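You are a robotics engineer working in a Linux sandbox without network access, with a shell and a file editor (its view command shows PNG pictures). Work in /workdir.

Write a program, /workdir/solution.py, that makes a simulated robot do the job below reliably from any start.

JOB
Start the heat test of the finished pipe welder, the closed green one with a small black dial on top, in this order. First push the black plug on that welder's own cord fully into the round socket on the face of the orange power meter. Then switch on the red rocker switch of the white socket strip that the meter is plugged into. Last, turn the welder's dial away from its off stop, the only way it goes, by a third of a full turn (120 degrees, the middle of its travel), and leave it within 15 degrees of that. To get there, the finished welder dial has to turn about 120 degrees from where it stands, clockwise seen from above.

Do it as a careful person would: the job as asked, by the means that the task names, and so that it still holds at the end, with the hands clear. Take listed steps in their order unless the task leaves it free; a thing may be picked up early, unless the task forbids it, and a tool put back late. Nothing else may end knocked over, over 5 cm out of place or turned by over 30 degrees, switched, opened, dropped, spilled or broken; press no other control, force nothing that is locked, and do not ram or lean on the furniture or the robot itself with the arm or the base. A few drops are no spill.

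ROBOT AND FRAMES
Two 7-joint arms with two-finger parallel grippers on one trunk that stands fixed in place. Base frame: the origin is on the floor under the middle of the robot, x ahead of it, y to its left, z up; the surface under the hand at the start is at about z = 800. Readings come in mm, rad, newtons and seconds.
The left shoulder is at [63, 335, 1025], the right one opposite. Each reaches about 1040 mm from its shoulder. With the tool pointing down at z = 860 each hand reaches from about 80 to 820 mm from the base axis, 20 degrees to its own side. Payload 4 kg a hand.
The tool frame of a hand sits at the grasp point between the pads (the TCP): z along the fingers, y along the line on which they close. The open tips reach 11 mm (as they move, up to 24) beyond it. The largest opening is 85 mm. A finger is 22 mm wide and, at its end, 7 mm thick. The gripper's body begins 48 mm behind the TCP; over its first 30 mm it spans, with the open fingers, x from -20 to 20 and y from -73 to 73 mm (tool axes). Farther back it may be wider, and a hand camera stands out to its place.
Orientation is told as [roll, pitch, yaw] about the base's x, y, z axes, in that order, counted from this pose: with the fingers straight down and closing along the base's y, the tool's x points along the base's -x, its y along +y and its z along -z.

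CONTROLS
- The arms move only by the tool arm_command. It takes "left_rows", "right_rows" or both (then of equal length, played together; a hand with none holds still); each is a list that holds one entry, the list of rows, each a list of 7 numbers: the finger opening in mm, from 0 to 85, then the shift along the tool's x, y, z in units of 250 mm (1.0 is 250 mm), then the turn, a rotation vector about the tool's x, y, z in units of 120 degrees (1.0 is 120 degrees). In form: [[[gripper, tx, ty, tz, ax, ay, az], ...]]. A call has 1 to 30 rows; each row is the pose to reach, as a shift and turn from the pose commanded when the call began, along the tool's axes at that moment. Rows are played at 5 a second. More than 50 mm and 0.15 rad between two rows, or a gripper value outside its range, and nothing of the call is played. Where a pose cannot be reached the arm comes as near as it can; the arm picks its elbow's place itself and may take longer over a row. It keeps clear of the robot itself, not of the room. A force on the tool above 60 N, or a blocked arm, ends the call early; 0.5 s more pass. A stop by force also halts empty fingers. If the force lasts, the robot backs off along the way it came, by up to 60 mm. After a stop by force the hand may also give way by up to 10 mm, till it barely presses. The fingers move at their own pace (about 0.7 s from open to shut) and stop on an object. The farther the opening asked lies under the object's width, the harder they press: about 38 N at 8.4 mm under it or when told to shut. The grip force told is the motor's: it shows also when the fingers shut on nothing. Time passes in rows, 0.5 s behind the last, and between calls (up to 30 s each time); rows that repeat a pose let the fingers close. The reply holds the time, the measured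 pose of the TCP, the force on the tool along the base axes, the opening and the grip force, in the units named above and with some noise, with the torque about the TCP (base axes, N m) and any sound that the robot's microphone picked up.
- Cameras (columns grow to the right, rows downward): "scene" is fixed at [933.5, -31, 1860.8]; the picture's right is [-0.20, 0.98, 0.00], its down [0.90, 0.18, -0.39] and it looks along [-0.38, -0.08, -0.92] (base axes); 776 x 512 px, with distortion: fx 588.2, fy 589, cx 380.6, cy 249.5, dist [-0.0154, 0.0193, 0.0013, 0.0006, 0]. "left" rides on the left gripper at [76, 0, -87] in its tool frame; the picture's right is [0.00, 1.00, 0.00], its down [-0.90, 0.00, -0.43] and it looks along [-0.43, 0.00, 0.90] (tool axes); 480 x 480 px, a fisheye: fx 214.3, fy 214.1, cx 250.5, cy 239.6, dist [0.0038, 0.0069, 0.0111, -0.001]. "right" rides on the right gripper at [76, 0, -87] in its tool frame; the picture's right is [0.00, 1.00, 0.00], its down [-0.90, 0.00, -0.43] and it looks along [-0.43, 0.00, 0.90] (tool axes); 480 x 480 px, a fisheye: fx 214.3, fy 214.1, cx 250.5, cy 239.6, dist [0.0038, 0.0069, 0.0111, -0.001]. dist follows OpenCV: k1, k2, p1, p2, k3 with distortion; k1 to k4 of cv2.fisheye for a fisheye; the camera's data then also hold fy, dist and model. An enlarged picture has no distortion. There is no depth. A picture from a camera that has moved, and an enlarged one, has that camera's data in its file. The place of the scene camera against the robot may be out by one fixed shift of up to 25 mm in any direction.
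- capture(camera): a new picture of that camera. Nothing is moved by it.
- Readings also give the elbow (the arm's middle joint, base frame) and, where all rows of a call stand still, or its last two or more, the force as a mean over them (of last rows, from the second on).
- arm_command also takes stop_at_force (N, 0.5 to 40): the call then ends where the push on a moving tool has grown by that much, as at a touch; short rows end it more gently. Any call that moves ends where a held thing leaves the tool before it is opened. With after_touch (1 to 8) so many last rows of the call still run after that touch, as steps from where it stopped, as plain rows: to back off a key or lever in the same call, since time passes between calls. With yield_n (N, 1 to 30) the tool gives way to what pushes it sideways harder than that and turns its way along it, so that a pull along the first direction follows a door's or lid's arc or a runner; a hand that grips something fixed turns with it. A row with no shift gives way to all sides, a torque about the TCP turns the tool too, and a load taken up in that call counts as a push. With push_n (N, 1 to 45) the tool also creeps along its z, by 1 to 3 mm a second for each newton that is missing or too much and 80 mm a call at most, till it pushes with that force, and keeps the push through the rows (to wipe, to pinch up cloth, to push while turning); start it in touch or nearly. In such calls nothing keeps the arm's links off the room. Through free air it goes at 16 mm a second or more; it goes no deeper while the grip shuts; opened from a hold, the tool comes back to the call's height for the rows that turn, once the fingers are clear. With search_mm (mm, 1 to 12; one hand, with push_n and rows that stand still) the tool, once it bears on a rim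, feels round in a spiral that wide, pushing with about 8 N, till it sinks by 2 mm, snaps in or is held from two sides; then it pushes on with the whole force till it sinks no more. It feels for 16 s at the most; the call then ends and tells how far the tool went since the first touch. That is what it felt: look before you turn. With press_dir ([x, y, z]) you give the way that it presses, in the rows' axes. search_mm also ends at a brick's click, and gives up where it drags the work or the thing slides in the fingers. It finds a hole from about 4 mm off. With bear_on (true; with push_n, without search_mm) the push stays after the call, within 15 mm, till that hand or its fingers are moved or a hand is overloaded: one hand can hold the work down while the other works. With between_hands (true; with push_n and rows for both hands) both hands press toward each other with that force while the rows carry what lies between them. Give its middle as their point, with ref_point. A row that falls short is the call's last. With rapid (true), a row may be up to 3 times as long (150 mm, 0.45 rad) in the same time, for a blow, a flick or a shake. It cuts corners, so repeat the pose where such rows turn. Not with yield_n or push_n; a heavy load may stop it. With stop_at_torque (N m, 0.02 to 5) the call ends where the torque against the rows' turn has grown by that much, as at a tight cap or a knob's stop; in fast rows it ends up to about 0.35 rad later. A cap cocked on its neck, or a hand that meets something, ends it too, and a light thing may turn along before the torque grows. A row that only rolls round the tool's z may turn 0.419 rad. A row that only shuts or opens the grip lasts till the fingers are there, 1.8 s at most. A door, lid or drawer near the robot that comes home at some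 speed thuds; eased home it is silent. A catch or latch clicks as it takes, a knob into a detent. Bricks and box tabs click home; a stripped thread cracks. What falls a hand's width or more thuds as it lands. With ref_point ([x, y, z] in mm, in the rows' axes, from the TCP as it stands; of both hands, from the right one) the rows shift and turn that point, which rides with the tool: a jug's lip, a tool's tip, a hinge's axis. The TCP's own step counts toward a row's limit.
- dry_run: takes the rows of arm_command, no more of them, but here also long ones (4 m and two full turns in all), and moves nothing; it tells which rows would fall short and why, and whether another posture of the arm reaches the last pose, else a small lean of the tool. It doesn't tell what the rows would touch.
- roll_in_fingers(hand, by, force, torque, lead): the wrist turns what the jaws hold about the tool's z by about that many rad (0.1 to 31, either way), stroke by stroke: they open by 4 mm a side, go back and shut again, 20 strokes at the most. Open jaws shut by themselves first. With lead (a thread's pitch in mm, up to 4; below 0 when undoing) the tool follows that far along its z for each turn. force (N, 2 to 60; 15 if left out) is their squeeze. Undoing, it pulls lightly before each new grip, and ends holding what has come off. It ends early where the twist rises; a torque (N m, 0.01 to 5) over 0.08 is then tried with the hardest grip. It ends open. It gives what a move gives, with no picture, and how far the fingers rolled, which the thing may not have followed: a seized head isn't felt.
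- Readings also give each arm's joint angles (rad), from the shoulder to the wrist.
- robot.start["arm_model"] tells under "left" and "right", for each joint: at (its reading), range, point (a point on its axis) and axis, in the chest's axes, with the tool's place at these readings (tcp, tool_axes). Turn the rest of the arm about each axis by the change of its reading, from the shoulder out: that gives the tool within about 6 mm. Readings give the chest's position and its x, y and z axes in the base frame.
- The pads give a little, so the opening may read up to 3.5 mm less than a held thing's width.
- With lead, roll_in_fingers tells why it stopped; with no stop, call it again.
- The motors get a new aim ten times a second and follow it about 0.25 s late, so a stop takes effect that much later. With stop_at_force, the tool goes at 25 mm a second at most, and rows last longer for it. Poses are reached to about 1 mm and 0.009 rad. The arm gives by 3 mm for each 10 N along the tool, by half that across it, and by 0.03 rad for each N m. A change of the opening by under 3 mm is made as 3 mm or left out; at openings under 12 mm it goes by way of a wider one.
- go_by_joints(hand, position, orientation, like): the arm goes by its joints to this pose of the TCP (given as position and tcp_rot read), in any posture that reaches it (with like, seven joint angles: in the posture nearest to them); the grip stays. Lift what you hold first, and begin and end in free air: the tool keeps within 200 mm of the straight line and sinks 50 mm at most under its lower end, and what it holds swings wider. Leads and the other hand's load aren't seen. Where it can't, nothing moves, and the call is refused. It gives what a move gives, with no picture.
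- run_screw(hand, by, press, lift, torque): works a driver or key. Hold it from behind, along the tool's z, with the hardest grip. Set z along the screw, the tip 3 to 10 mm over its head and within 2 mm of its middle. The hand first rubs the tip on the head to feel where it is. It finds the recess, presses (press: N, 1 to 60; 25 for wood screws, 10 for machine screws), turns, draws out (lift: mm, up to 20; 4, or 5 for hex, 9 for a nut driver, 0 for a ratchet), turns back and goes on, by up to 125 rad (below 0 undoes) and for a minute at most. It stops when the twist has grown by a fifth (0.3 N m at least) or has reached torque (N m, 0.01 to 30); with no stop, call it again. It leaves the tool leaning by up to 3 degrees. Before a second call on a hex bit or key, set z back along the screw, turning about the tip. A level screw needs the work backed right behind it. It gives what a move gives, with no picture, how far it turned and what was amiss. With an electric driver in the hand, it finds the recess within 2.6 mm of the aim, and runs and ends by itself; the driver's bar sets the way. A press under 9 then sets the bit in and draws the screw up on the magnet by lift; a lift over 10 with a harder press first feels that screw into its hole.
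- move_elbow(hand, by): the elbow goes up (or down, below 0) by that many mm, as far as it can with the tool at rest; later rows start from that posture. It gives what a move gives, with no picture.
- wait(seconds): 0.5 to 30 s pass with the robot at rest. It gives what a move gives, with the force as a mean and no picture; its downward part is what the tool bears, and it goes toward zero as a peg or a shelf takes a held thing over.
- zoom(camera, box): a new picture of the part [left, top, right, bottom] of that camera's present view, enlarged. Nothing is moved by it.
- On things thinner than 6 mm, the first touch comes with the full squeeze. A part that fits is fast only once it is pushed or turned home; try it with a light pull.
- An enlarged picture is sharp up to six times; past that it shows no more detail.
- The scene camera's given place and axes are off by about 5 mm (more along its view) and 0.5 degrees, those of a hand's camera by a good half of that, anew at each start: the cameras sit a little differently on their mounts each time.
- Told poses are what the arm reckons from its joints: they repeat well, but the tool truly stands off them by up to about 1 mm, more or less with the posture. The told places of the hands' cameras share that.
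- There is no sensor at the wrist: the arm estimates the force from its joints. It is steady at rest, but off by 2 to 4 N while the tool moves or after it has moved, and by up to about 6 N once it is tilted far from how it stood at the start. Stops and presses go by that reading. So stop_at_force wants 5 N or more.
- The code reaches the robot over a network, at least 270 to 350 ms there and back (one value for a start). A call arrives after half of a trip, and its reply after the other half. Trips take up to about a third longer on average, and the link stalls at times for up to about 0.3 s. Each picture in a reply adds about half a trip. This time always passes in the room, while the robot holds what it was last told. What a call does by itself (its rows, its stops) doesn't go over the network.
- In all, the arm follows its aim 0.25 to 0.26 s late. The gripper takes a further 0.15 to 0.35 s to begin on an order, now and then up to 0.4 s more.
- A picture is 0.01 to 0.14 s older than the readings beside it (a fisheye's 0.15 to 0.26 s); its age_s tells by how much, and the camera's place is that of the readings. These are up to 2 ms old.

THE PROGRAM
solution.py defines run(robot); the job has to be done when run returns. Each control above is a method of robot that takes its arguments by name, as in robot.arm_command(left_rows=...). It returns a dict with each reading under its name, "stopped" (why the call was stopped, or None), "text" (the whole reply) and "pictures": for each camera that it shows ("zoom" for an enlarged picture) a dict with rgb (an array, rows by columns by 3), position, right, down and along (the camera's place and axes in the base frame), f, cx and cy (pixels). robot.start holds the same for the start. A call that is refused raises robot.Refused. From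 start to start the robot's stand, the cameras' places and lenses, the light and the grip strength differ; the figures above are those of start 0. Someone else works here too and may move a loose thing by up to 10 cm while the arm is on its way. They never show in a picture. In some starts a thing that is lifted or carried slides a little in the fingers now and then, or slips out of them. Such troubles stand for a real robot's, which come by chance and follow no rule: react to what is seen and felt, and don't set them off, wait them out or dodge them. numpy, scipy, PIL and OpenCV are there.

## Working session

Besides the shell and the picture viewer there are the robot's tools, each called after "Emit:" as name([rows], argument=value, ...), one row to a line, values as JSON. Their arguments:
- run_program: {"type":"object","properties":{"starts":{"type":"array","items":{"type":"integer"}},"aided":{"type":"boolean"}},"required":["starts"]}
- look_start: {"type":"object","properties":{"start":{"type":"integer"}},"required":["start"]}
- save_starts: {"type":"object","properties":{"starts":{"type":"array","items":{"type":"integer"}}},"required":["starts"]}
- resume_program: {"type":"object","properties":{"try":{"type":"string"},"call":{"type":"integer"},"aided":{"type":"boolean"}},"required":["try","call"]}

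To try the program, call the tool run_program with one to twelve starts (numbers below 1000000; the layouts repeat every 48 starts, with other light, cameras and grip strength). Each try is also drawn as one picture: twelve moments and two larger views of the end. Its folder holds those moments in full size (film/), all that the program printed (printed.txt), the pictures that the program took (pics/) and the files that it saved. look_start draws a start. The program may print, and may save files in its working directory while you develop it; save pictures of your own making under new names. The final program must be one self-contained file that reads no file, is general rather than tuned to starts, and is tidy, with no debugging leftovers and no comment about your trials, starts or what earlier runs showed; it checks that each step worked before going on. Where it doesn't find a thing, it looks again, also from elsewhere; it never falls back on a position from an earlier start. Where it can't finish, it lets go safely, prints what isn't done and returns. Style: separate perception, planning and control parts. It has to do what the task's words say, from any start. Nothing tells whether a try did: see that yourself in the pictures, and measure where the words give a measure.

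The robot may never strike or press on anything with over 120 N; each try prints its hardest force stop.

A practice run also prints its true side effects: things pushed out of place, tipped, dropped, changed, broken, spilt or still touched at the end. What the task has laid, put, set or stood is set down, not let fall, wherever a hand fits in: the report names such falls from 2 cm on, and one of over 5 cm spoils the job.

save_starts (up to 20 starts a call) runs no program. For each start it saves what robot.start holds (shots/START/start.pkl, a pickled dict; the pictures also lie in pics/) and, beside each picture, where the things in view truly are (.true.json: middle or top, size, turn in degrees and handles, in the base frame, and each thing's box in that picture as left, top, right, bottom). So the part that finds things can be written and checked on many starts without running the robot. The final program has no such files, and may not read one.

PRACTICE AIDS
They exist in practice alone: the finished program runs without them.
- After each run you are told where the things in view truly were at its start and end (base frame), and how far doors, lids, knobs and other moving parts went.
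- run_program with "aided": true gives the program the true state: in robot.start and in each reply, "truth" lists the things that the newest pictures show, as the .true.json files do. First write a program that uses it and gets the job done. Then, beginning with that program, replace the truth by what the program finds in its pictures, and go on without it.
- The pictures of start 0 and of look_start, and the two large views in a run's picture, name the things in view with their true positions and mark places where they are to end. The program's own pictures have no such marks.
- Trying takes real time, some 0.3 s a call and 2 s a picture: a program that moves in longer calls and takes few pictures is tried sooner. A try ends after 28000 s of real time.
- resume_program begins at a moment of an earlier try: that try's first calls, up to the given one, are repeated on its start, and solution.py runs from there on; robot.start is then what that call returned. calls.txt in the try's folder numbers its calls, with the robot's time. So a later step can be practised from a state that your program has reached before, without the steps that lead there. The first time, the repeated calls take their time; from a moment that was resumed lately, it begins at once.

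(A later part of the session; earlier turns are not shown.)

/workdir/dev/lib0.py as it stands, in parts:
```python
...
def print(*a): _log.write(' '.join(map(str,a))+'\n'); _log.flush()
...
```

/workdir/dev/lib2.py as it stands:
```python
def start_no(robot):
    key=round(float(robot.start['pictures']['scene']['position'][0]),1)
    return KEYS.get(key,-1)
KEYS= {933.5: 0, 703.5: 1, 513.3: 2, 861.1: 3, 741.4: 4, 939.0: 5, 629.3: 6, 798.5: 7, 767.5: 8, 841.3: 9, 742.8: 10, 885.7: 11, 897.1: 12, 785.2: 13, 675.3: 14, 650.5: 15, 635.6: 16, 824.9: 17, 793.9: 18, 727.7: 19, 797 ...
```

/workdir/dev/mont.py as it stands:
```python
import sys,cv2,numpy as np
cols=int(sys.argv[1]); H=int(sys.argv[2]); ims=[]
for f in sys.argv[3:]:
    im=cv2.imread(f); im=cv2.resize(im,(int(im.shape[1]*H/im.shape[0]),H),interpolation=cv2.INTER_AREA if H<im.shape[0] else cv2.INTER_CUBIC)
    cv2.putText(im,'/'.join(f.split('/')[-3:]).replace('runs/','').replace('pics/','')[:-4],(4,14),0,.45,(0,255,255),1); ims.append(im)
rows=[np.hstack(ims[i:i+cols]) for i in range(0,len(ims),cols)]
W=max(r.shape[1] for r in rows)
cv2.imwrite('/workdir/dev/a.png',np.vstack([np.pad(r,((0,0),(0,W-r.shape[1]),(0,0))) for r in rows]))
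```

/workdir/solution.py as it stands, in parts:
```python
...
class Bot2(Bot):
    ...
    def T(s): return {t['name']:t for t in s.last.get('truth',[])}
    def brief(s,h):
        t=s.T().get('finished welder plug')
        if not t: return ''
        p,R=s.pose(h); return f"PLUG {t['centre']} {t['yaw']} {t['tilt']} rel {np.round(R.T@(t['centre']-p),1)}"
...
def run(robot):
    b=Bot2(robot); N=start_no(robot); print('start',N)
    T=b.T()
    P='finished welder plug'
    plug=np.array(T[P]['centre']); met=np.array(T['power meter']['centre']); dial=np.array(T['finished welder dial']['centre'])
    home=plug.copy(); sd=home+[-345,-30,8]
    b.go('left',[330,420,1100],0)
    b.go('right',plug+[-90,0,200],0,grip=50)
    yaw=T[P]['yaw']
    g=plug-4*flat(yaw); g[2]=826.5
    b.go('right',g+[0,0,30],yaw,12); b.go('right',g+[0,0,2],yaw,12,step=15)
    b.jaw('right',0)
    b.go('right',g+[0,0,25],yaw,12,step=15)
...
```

View /workdir/dev/a.png

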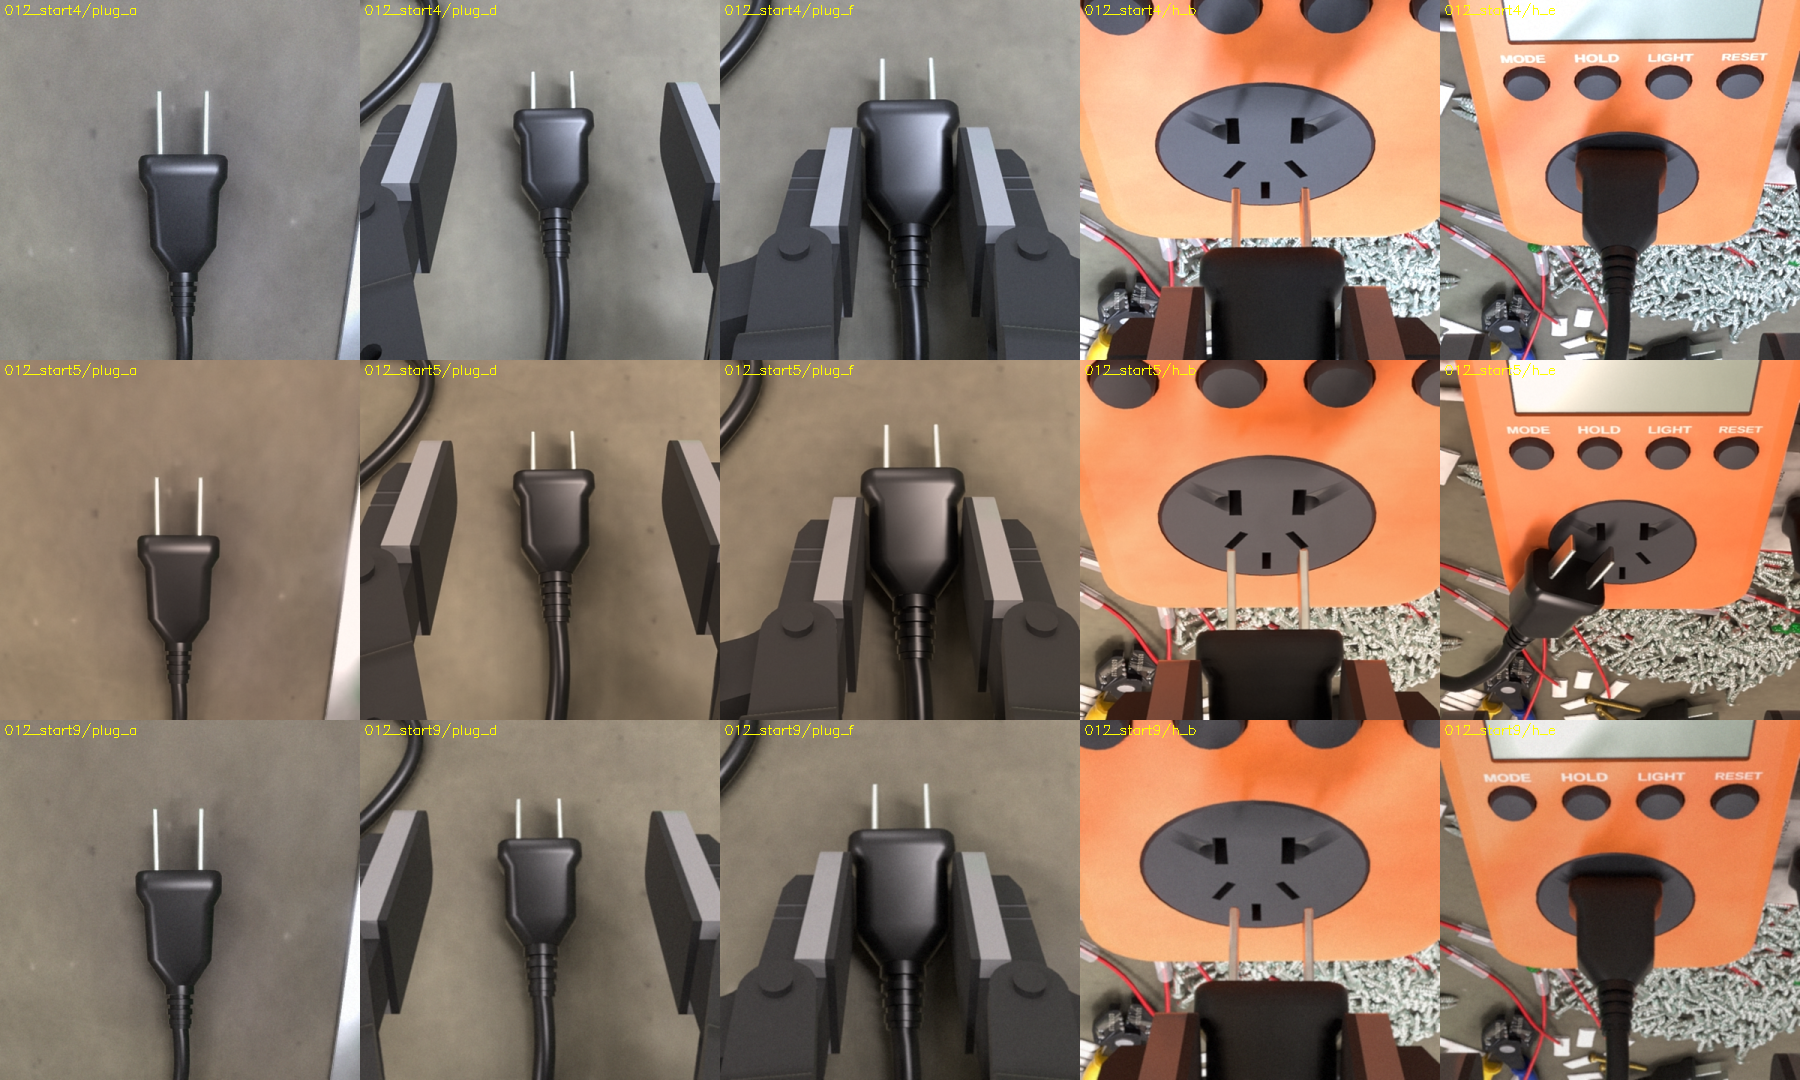

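```bash
cd /workdir/runs; for s in 4 5 6 7 8 9 10 11; do grep -h ">>" 012_start$s/log.txt | sed 's/.*left_mean force/mean force/; s/left_moment.*-[0-9.]*\] | the/ the/' | cut -c1-420; done; python ../dev/mont.py 6 300 008_start0/{sw_a,sw_b,sw_c,dial_a,dial_b,dial_c}.png
```

```text
mean force: [-1.7, -0.15, 8.65] |  the left tool went since the first touch: [-4.4, 0.5, -15.5] | stopped in row 10 (left hand): it sank and bears again, or is held from two sides; the commanded pose is now the measured one
mean force: [0.24, -1.13, 7.97] |  the left tool went since the first touch: [-4.2, 8.7, -3.3]
mean force: [-2.8, 1.05, 11.87] |  the left tool went since the first touch: [-3.8, 2.6, -15.7] | heard: snap | stopped in row 10 (left hand): it sank and bears again, or is held from two sides; the commanded pose is now the measured one
mean force: [-2.35, 0.74, 12.57] |  the left tool went since the first touch: [-1.5, -2.0, -15.7] | heard: snap | stopped in row 10 (left hand): it sank and bears again, or is held from two sides; the commanded pose is now the measured one
mean force: [0.72, 3.42, 17.02] |  the left tool went since the first touch: [-3.0, 3.2, -19.6] | heard: snap | stopped in row 10 (left hand): it sank and bears again, or is held from two sides; the commanded pose is now the measured one
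mean force: [-2.41, -1.61, 8.66] |  the left tool went since the first touch: [-0.5, 0.3, -14.7] | heard: snap | stopped in row 10 (left hand): it sank and bears again, or is held from two sides; the commanded pose is now the measured one
mean force: [-0.92, 0.43, 9.39] |  the left tool went since the first touch: [-2.1, 0.9, -17.2] | heard: snap | stopped in row 10 (left hand): it sank and bears again, or is held from two sides; the commanded pose is now the measured one
mean force: [-1.45, -0.87, 9.71] |  the left tool went since the first touch: [-1.1, -1.0, -16.0] | heard: snap | stopped in row 10 (left hand): it sank and bears again, or is held from two sides; the commanded pose is now the measured one
```

View /workdir/dev/a.png

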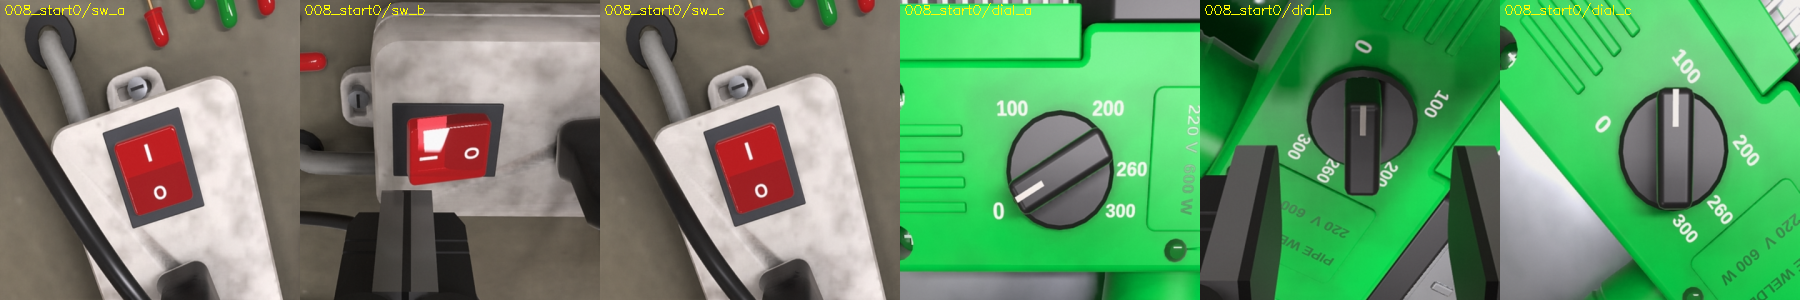

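```bash
cd /workdir/runs; ls 014_start1 014_start1/pics; cat 014_start1/pics/$(ls 014_start1/pics | grep zoom | grep json | head -1); echo; cat 014_start1/pics/$(ls 014_start1/pics | grep right | grep json | tail -1) | head -c 900; echo; head -c 1200 014_start1/calls.txt; python - <<'E'
import pickle,numpy as np
s=pickle.load(open('/workdir/shots/3/start.pkl','rb'))
print(s.keys()); 
for k,v in s['arm_model'].items():
    print(k); 
    if isinstance(v,dict):
        for a,b in v.items(): print('  ',a,b)
for c in ('left','right'): print({k:v for k,v in s['pictures'][c].items() if k!='rgb'})
import collections
print([ (i,np.round(pickle.load(open(f'/workdir/shots/{i}/start.pkl','rb'))['pictures']['left']['f'],1)) for i in range(0,40,3)])
E
```

```text
014_start1:
calls.txt
film
film.png
log.txt
m1.pkl
m1.png
m3.pkl
m3.png
m5.pkl
m5.png
pics
printed.txt
s2.pkl
s2.png
solution.py

014_start1/pics:
000_left.json
000_left.png
000_right.json
000_right.png
000_scene.json
000_scene.png
017_right.json
017_right.png
029_zoom.json
029_zoom.png
033_zoom.json
033_zoom.png
037_zoom.json
037_zoom.png
{"position": [342.2, -502.3, 1123.3], "right": [1.0, -0.001, -0.0019], "down": [-0.0008, -0.9955, 0.0952], "along": [-0.002, -0.0952, -0.9955], "f": 205.8, "cx": 38.4, "cy": 441.3, "age_s": 0.218}
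{"position": [642.3, -170.4, 1028.5], "right": [0.1754, -0.9846, -0.0027], "down": [-0.958, -0.1712, 0.23], "along": [-0.2269, -0.0378, -0.9732], "f": 214.3, "cx": 250.5, "cy": 239.6, "fy": 214.1, "dist": [0.0038, 0.0069, 0.0111, -0.001], "model": "fisheye", "age_s": 0.212}
1 4.7 s arm_command
2 6.7 s arm_command
3 11.3 s arm_command
4 13.1 s arm_command
5 14.9 s arm_command
6 16.1 s arm_command
7 18.2 s arm_command
8 19.4 s arm_command
9 22.0 s arm_command
10 23.4 s arm_command
11 24.8 s arm_command
12 26.2 s arm_command
13 26.5 s capture
14 30.1 s arm_command
15 34.6 s arm_command
16 36.2 s arm_command
17 38.6 s arm_command
18 40.5 s arm_command
19 41.9 s arm_command
20 44.7 s arm_command
21 46.7 s arm_command
22 47.0 s zoom
23 48.9 s arm_command
24 51.3 s arm_command
25 51.6 s zoom
26 54.6 s arm_command
27 56.2 s arm_command
28 56.5 s zoom
29 57.6 s arm_command
dict_keys(['stopped', 'text', 'time', 'left_position', 'left_tcp_rot', 'left_force', 'left_moment', 'left_grip_width', 'left_gripper_force', 'left_joint angles', 'left_elbow', 'right_position', 'right_tcp_rot', 'right_force', 'right_moment', 'right_grip_width', 'right_gripper_force', 'right_joint angles', 'right_elbow', 'chest position', 'chest axes', 'pictures', 'arm_model'])
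left
   at [-0.06231, 0.30002, -0.69621, 1.3734, 0.19007, 1.53484, 2.52357]
   range [[-3.05433, 3.05433], [-2.19911, 2.19911], [-3.05433, 3.05433], [0.03491, 2.53073], [-3.05433, 3.05433], [-2.04204, 2.04204], [-3.05433, 3.05433]]
   point [[60.0, 330.0, -128.4], [59.7, 335.4, 0.0], [121.3, 345.6, 201.0], [179.8, 344.4, 403.2], [346.0, 218.5, 397.1], [432.1, 157.0, 393.3], [432.1, 156.7, 225.9]]
   axis [[0.0, 0.0, -1.0], [-0.0623, 0.9981, 0.0], [0.295, 0.0184, 0.9553], [0.5636, 0.804, -0.1895], [0.8144, -0.5792, -0.0351], [0.5795, 0.815, -0.0008], [0.0003, -0.0011, -1.0]]
   slides [False, False, False, False, False, False, False]
   tcp [432.1, 156.5, 83.8]
   tool_axes [[-1.0, 0.0001, -0.0003], [0.0001, 1.0, -0.0011], [0.0003, -0.0011, -1.0]]
right
   at [-0.71209, 0.08116, 0.06754, 1.43518, -0.00367, 1.62717, -2.35916]
   range [[-3.05433, 3.05433], [-2.19911, 2.19911], [-3.05433, 3.05433], [0.03491, 2.53073], [-3.05433, 3.05433], [-2.04204, 2.04204], [-3.05433, 3.05433]]
   point [[60.0, -330.0, -128.4], [56.5, -334.1, 0.0], [65.2, -350.0, 209.7], [82.6, -356.7, 419.3], [235.2, -498.4, 430.7], [310.6, -572.5, 436.5], [310.3, -572.4, 269.0]]
   axis [[0.0, 0.0, 1.0], [0.6534, 0.757, 0.0], [-0.0614, 0.053, -0.9967], [0.7028, 0.7113, -0.0055], [-0.7105, 0.7016, -0.0546], [0.7027, 0.7115, -0.0018], [0.0026, 0.0, 1.0]]
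   slides [False, False, False, False, False, False, False]
   tcp [309.9, -572.4, 127.0]
   tool_axes [[-1.0, -0.0032, 0.0026], [-0.0032, 1.0, 0.0001], [-0.0026, 0.0, -1.0]]
{'position': array([ 355.8,  156.6, 1193.9]), 'right': array([-0.0011,  1.    , -0.0013]), 'down': array([0.902 , 0.0016, 0.4318]), 'along': array([ 4.318e-01, -7.000e-04, -9.020e-01]), 'f': 214.3, 'cx': 250.5, 'cy': 239.6, 'fy': 214.1, 'dist': array([ 0.0038,  0.0069,  0.0111, -0.001 ]), 'model': 'fisheye', 'age_s': 0.201}
{'position': array([ 233.6, -572.5, 1239.3]), 'right': array([-4.2e-03,  1.0e+00, -4.0e-04]), 'down': array([0.9031, 0.0039, 0.4294]), 'along': array([ 0.4294,  0.0015, -0.9031]), 'f': 214.3, 'cx': 250.5, 'cy': 239.6, 'fy': 214.1, 'dist': array([ 0.0038,  0.0069,  0.0111, -0.001 ]), 'model': 'fisheye', 'age_s': 0.228}
[(0, np.float64(214.3)), (3, np.float64(214.3)), (6, np.float64(214.3)), (9, np.float64(214.3)), (12, np.float64(214.3)), (15, np.float64(214.3)), (18, np.float64(214.3)), (21, np.float64(214.3)), (24, np.float64(214.3)), (27, np.float64(214.3)), (30, np.float64(214.3)), (33, np.float64(214.3)), (36, np.float64(214.3)), (39, np.float64(214.3))]
```

```bash
mkdir -p /workdir/src; cd /workdir; cat > src/a_head.py <<'E'
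"""Starts the heat test of the pipe welder: plug in, switch the strip on, turn the dial.

Parts: geometry, perception (pictures -> poses of things), planning (poses of things ->
poses of the hands), control (poses of the hands -> robot calls) and the job itself.
Lengths are in mm, angles in degrees, forces in N.
"""
from dataclasses import dataclass, replace
from itertools import product

import cv2
import numpy as np
from scipy.ndimage import map_coordinates
from scipy.optimize import minimize
from scipy.sparse import coo_matrix
from scipy.sparse.csgraph import dijkstra
from scipy.spatial.transform import Rotation


class JobError(Exception):
    """A step cannot be completed."""


# ======================================================================================
# Geometry
# ======================================================================================

UP = np.array([0.0, 0.0, 1.0])
TOOL_DOWN = np.diag([-1.0, 1.0, -1.0])
BENCH_Z = 800.0


def wrap(angle):
    return (angle + 180.0) % 360.0 - 180.0


def toward(heading):
    """The level unit vector with this heading."""
    return np.array([np.cos(np.radians(heading)), np.sin(np.radians(heading)), 0.0])


def heading_of(vector):
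    return float(np.degrees(np.arctan2(vector[1], vector[0])))


def level_distance(a, b):
    return float(np.hypot(a[0] - b[0], a[1] - b[1]))


def at_height(point, z):
    return np.array([point[0], point[1], z], float)


def turned(axis, angle):
    return Rotation.from_euler(axis, angle, degrees=True).as_matrix()


@dataclass(frozen=True)
class Pose:
    """A tool pose. The camera's side faces `heading`, the fingers lean that way by `lean`,
    and `cant` is a further small turn about the base axes (a rotation vector)."""
    position: np.ndarray
    heading: float
    lean: float = 0.0
    cant: tuple = (0.0, 0.0, 0.0)

    @property
    def axes(self):
        upright = turned("z", self.heading + 180) @ turned("y", self.lean) @ TOOL_DOWN
        return Rotation.from_rotvec(self.cant, degrees=True).as_matrix() @ upright

    def shifted(self, by):
        return replace(self, position=self.position + by)

    def blend(self, other, share):
        def mix(a, b):
            return np.asarray(a) + share * (np.asarray(b) - np.asarray(a))
        return Pose(mix(self.position, other.position), float(mix(self.heading, other.heading)),
                    float(mix(self.lean, other.lean)), tuple(mix(self.cant, other.cant)))
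E
cat > src/c_reach.py <<'E'
SHOULDERS = {"left": np.array([60.0, 330.0, 1025.0]), "right": np.array([60.0, -330.0, 1025.0])}
WRIST_LENGTH = 310.0
EASY_REACH, FULL_REACH = 705.0, 724.0


def wrist_offset(side, pose):
    return pose.position - WRIST_LENGTH * pose.axes[:, 2] - SHOULDERS[side]


def stretch(side, pose):
    """How far the wrist is from the shoulder in this pose."""
    return float(np.linalg.norm(wrist_offset(side, pose)))


def drawn_in(side, pose, reach=EASY_REACH):
    """The pose, drawn level toward the shoulder until the elbow stays bent."""
    offset = wrist_offset(side, pose)
    radius = np.hypot(*offset[:2])
    allowed = np.sqrt(max(reach ** 2 - offset[2] ** 2, 200.0 ** 2))
    return pose if radius <= allowed else pose.shifted(at_height(offset, 0) * (allowed / radius - 1))


def canted_in(side, pose):
    """The pose with the tool tipped away from the shoulder as far as the reach needs."""
    outward = toward(heading_of(pose.position - SHOULDERS[side]))
    for angle in range(13):
        canted = replace(pose, cant=tuple(angle * np.cross(outward, UP)))
        if stretch(side, canted) <= FULL_REACH - 4:
            break
    return canted
E
cat > src/d_control.py <<'E'
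# ======================================================================================
# Control
# ======================================================================================

class Link:
    """Calls the robot; keeps the newest readings and the sounds heard."""

    def __init__(self, robot):
        self.robot = robot
        self.readings = robot.start
        self.sounds = []

    def call(self, name, **arguments):
        reply = getattr(self.robot, name)(**arguments)
        if "left_position" in reply:
            self.readings = reply
        self.sounds += [line for line in reply["text"].splitlines() if line.startswith("heard")]
        return reply

    def heard(self, word):
        return any(word in line for line in self.sounds)


class Hand:
    """One arm with its gripper and camera."""
    ROWS_PER_CALL, TURN_PER_ROW, TURN_PER_CALL = 30, 7.0, 140.0

    def __init__(self, link, side):
        self.link, self.side = link, side
        self.opening = 85.0
        self.lens = link.readings["pictures"][side]
        self.mount = self.axes.T @ (self.lens["position"] - self.position)
        self.mount_axes = {key: self.axes.T @ self.lens[key] for key in ("right", "down", "along")}
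        self.mount_error = np.zeros(3)

    def _read(self, name):
        return np.array(self.link.readings[f"{self.side}_{name}"], float)

    @property
    def position(self):
        return self._read("position")

    @property
    def axes(self):
        return Rotation.from_euler("xyz", self._read("tcp_rot")).as_matrix() @ TOOL_DOWN

    @property
    def width(self):
        return float(self._read("grip_width"))

    @property
    def force(self):
        return self._read("force")

    @property
    def pose(self):
        """The measured pose, its heading unwrapped by the last joint's angle."""
        axes = self.axes
        heading = heading_of(axes[:, 1]) + 90
        lean = float(np.degrees(np.arctan2(axes[:, 2] @ toward(heading), -axes[2, 2])))
        plain = Pose(self.position, heading, lean)
        roll = np.degrees(self._read("joint angles")[6]) * (-1 if self.side == "left" else 1)
        rough = heading_of(wrist_offset(self.side, plain)) + roll
        cant = Rotation.from_matrix(axes @ plain.axes.T).as_rotvec(degrees=True)
        return Pose(self.position, rough + wrap(heading - rough), lean, tuple(cant))

    def _play(self, steps, **options):
        """Plays (shift, turn) steps given in the present tool axes."""
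        rows = [[float(self.opening), *(np.asarray(shift) / 250).tolist(), *(np.asarray(turn) / 120).tolist()]
                for shift, turn in steps]
        return self.link.call("arm_command", **{f"{self.side}_rows": [rows]}, **options)

    def move(self, *goals, step=40.0, **options):
        """Goes through the poses in straight lines; False if something stopped it."""
        path, start = [], self.pose
        for goal in goals:
            reach = max(EASY_REACH, stretch(self.side, start), stretch(self.side, goal))
            turn = (np.hypot(goal.heading - start.heading, goal.lean - start.lean)
                    + np.linalg.norm(np.subtract(goal.cant, start.cant)))
            count = int(max(np.linalg.norm(goal.position - start.position) / step, turn / self.TURN_PER_ROW)) + 1
            path += [drawn_in(self.side, start.blend(goal, (i + 1) / count), reach) for i in range(count)]
            start = goal
        while path:
            origin, axes, steps = self.position, self.axes, []
            while path and len(steps) < self.ROWS_PER_CALL:
                turn = Rotation.from_matrix(axes.T @ path[0].axes).as_rotvec(degrees=True)
                if steps and np.linalg.norm(turn) > self.TURN_PER_CALL:
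                    break
                shift = axes.T @ (path[0].position - origin)
                gap = np.linalg.norm(shift - (steps[-1][0] if steps else 0))
                if gap > 48:
                    last_shift, last_turn = steps[-1] if steps else (0, 0)
                    share = 40 / gap
                    shift, turn = last_shift + share * (shift - last_shift), last_turn + share * (turn - last_turn)
                else:
                    path.pop(0)
                steps.append((shift, turn))
            if self._play(steps, **options)["stopped"]:
                return False
        return True

    def grip(self, opening):
        """Drives the fingers to the opening and gives the width they stop at."""
        self.opening = opening
        self._play([(np.zeros(3), np.zeros(3))])
        return self.width

    def push(self, direction, force, rows=10, **options):
        """Stands still and pushes along a base direction with this force."""
        return self._play([(np.zeros(3), np.zeros(3))] * rows, push_n=force,
                          press_dir=(self.axes.T @ direction).tolist(), **options)

    def roll(self, angle, per_row, settle=0, **options):
        """Turns about the fingers' own line; a positive angle is clockwise seen from behind."""
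        count = min(int(abs(angle) / per_row) + 1, self.ROWS_PER_CALL - settle)
        angles = [0.0] * settle + [angle * (i + 1) / count for i in range(count)]
        return self._play([(np.zeros(3), a * UP) for a in angles], **options)

    def _view(self, picture):
        return View(picture, self.axes @ self.mount_error)

    def look_around(self):
        return self._view(self.link.call("capture", camera=self.side)["pictures"][self.side])

    def look(self, target, radius):
        """An enlarged view of the ball of this radius around a base point."""
        lens = dict(self.lens, position=self.position + self.axes @ self.mount,
                    **{key: self.axes @ axis for key, axis in self.mount_axes.items()})
        box = self._view(lens).box_around(target, radius)
        return self._view(self.link.call("zoom", camera=self.side, box=box)["pictures"]["zoom"])
E
cat > src/b0_view.py <<'E'
class View:
    """A picture with its camera; `shift` corrects the camera's told place."""

    def __init__(self, picture, shift=0.0):
        self.picture = picture
        self.rgb = np.asarray(picture["rgb"], np.float32)
        self.origin = np.asarray(picture["position"], float) + shift
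        self.axes = np.array([picture["right"], picture["down"], picture["along"]], float)

    def project(self, points):
        """Columns and rows of base points (any leading shape)."""
        local = (points - self.origin) @ self.axes.T
        x, y, z = local[..., 0], local[..., 1], local[..., 2]
        model, k = self.picture.get("model"), self.picture.get("dist")
        if model == "fisheye":
            radius = np.maximum(np.hypot(x, y), 1e-9)
            angle = np.arctan2(radius, z)
            scale = angle * np.polyval([k[3], k[2], k[1], k[0], 1], angle ** 2) / radius
        else:
            scale = 1 / np.maximum(z, 1.0)
            if k is not None:
                scale = scale * np.polyval([k[4], k[1], k[0], 1], np.minimum((x * x + y * y) * scale ** 2, 4))
        focal = self.picture["f"]
        return (self.picture["cx"] + focal * x * scale,
                self.picture["cy"] + self.picture.get("fy", focal) * y * scale)

    def pixels_per_mm(self, point):
        return self.picture["f"] / np.linalg.norm(point - self.origin)

    def box_around(self, target, radius):
        """The zoom box that holds a ball around the target."""
        height, width = self.rgb.shape[:2]
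        half = int(np.clip(radius * self.pixels_per_mm(target), width / 12, min(height, width) / 2))
        column, row = self.project(target)
        column, row = int(np.clip(column, half, width - half)), int(np.clip(row, half, height - half))
        return [column - half, row - half, column + half, row + half]
E
cat > dev/harness.py <<'E'
import pickle as _pk
_log=open('log.txt','w')
def log(*a): _log.write(' '.join(map(str,a))+'\n'); _log.flush()
class Spy:
    def __init__(s,robot): s.r=robot; s.start=robot.start; s.Refused=robot.Refused; s.last=robot.start; s.n=0; s.tag=''; s.truth={}; s.note(robot.start)
    def note(s,rep):
        for t in rep.get('truth',[]) or []: s.truth[t['name']]=t
    def __getattr__(s,name):
        def f(**kw):
            rep=getattr(s.r,name)(**kw); s.n+=1; s.note(rep)
            if 'left_position' in rep: s.last=rep
            if name=='arm_command':
                h='left' if 'left_rows' in kw else 'right'
                ex=[l for l in rep['text'].split('\n') if not l.startswith(('right_','left_','chest','time','right joints','left joints')) or 'mean' in l and h in l]
                log(s.n,h,len(kw[h+'_rows'][0]),'t',rep['time'],rep[h+'_position'],'F',rep[h+'_force'],'w',rep[h+'_grip_width'],'J',np.round(rep[h+'_joint angles'],2).tolist(),{k:v for k,v in kw.items() if 'rows' not in k and k!='press_dir'},ex)
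            for cam,z in (rep.get('pictures') or {}).items():
                nm=f"p{s.n:03d}_{kw.get('camera',cam)}_{s.tag}"; s.tag=''
                _pk.dump(dict(z,readings={k:v for k,v in s.last.items() if k.startswith(('left_','right_'))},truth=dict(s.truth)),open(nm+'.pkl','wb'))
                cv2.imwrite(nm+'.png',z['rgb'][...,::-1]); log(s.n,name,nm)
            return rep
        return f
E
cat > dev/collect.py <<'E'
def run(robot):
    N=start_no(robot); rng=np.random.default_rng(N)
    spy=Spy(robot); link=Link(spy); L,R=Hand(link,'left'),Hand(link,'right'); T=spy.truth
    P='finished welder plug'
    def C(n): return np.array(T[n]['centre'])
    def look(h,tag,p,r): spy.tag=tag; return h.look(np.array(p,float),r)
    def around(h,tag): spy.tag=tag; return h.look_around()
    def fingers(h,tag): return look(h,tag,h.position+h.axes@[0,0,15],42)
    home=C(P); met=C('power meter'); dial=C('finished welder dial'); sw=np.array(T['socket strip switch']['pivot'])
    L.opening=R.opening=50
    L.move(Pose(np.array([530,300,1160.]),0)); R.move(Pose(np.array([530,-330,1160.]),0))
    around(L,'survey'); around(R,'survey'); spy.tag='survey'; link.call('capture',camera='scene')
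    look(L,'far_meter',met,80); look(L,'far_sw',sw,60); look(R,'far_dial',dial,100); look(R,'far_plug',home,60); fingers(R,'fing0'); fingers(L,'fing0')
    def grasp(h,lean,back,z,tag,dh=0):
        def gp():
            c,yaw=C(P),T[P]['yaw']
            pose=Pose(at_height(c-back*toward(yaw),z),yaw+dh,lean)
            return pose.shifted(-14*pose.axes[:,2])
        g=gp(); h.opening=50
        h.move(drawn_in(h.side,g.shifted(130*UP-40*toward(g.heading)))); look(h,tag+'_high',C(P),110); fingers(h,'fing1')
        g=gp(); log('stretch',stretch(h.side,g),g); h.move(g.shifted(35*UP)); look(h,tag+'_low',C(P),45)
        g=gp(); h.move(g,step=12,stop_at_force=10); h.grip(0); look(h,tag+'_held',C(P),30); return g
    g=grasp(R,12,1,815,'r')
    q=replace(g,position=g.position+[-100,140,0],heading=10)
    R.move(g.shifted(25*UP),q.shifted(25*UP),step=20); R.move(q.shifted(.5*UP),step=10); R.grip(45); R.move(q.shifted(100*UP))
    look(R,'r_laid',C(P),70)
    R.move(Pose(np.array([450,-520,1050.]),0))
    lean=[55,55,48,63,55,70][N%6]; back=[7,10,7,7,13,8][N%6]
    g=grasp(L,lean,back,814.5 if lean>60 else 814,'l')
    sock=at_height(met+15*toward(-67),857); X,Y=met[:2]
    path=[g.shifted(60*UP),Pose(np.array([X+130,Y-400,960]),15,60),Pose(np.array([X+200,Y-320,1010]),15,60),Pose(np.array([X+220,Y-240,1010]),25,55),Pose(np.array([X+150,Y-150,970]),65,25),Pose(sock+[0,-30,100],113,-35)]
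    L.move(*[drawn_in('left',p) for p in path],step=20)
    def hover(z,shift,lean_):
        around(L,'tmp') if z>30 else None
        tilt=lean_+90-lean
        rel=L.axes.T@(C(P)-L.position); pose=Pose(sock+z*UP+shift*toward(113),113,lean_)
        tip=rel+28*np.array([np.cos(np.radians(lean)),0,np.sin(np.radians(lean))])
        L.move(pose.shifted(-pose.axes@tip),step=20)
    hover(40,0,-35); look(L,'hovA',sock+20*UP,50)
    hover(15,8,-35); look(L,'hovB',sock+10*UP,34)
    hover(15,8,lean-90); look(L,'hovB2',sock+10*UP,34)
    hover(5,0,lean-90); look(L,'hovC',sock+8*UP,32)
    log('before',T[P],T['power meter'])
    L.push(-UP,45,search_mm=4); look(L,'in',sock+8*UP,34); log('after',T[P],T['power meter'])
    L.grip(45); p=L.pose; L.move(p.shifted(-70*p.axes[:,2]),step=20); look(L,'seated',sock+8*UP,40); look(L,'meter_off',met+25*UP,80); log('free',T[P],T['power meter'])
    L.move(L.pose.shifted(130*UP+30*toward(113)))
    L.opening=0
    top=Pose(sw+[-45,0,190],17,10); L.move(drawn_in('left',top)); look(L,'sw_top',sw,50)
    press=Pose(sw+9.5*toward(17)+6*UP,-73,-12); press=press.shifted(-press.axes@[11,0,24])
    L.move(drawn_in('left',press.shifted(150*UP))); look(L,'sw_mid',sw,40)
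    log('stretch',stretch('left',press.shifted(40*UP)))
    L.move(press.shifted(40*UP)); look(L,'sw_low',sw,30)
    L.move(press.shifted(4*UP),step=15); L.push(-UP,15,rows=5); log(T['socket strip switch'])
    L.move(press.shifted(40*UP)); look(L,'sw_on',sw,30); log(T['socket strip switch'])
    L.move(drawn_in('left',press.shifted(200*UP)),Pose(met+[-120,60,260],0,10)); look(L,'meter_on',met+25*UP,80)
    R.opening=30
    R.move(Pose(np.array([530,-330,1160.]),0)); around(R,'survey2'); dial=C('finished welder dial')
    view=drawn_in('right',Pose(dial+[-30,0,90],0,25)); R.move(view); look(R,'dial_wide',dial,120); look(R,'dial_top',dial,30)
    g=canted_in('right',Pose(at_height(dial,850),120)); g=g.shifted(-24*g.axes[:,2]); log('dial',g,stretch('right',g))
    R.move(drawn_in('right',g.shifted(70*UP),FULL_REACH),); R.move(drawn_in('right',g.shifted(25*UP),FULL_REACH+3)); look(R,'dial_low',dial,30)
    R.move(g,step=10,stop_at_force=8); R.grip(0); R.roll(120,8,settle=4,push_n=17); R.grip(30)
    R.move(drawn_in('right',R.pose.shifted(30*UP),FULL_REACH+3),view); look(R,'dial_wide2',dial,120); look(R,'dial_top2',dial,30); log(T['finished welder dial'])
    R.move(Pose(np.array([530,-330,1160.]),0)); around(R,'survey3'); look(L,'meter_end',met+25*UP,80)
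E
cat src/a_head.py src/b0_view.py src/c_reach.py src/d_control.py dev/harness.py dev/lib2.py dev/collect.py > solution.py; python - <<'E'
import sys; sys.path.insert(0,'/workdir/dev')
exec(open('/workdir/src/a_head.py').read())
def att(h,t):
    a=toward(h); c,s=np.cos(np.radians(t)),np.sin(np.radians(t)); x=c*a+s*UP; z=s*a-c*UP
    return np.stack([x,np.cross(z,x),z],1)
print(np.abs(Pose(UP,33,20).axes-att(33,20)).max(), np.abs(Pose(UP,33,-20).axes-att(33,20)).max())
print(Pose(UP,0,0,tuple(10*np.cross(toward(0),UP))).axes[:,2])
E
```

```text
1.1102230246251565e-16 0.6840402866513373
[ 0.17364818  0.         -0.98480775]
```

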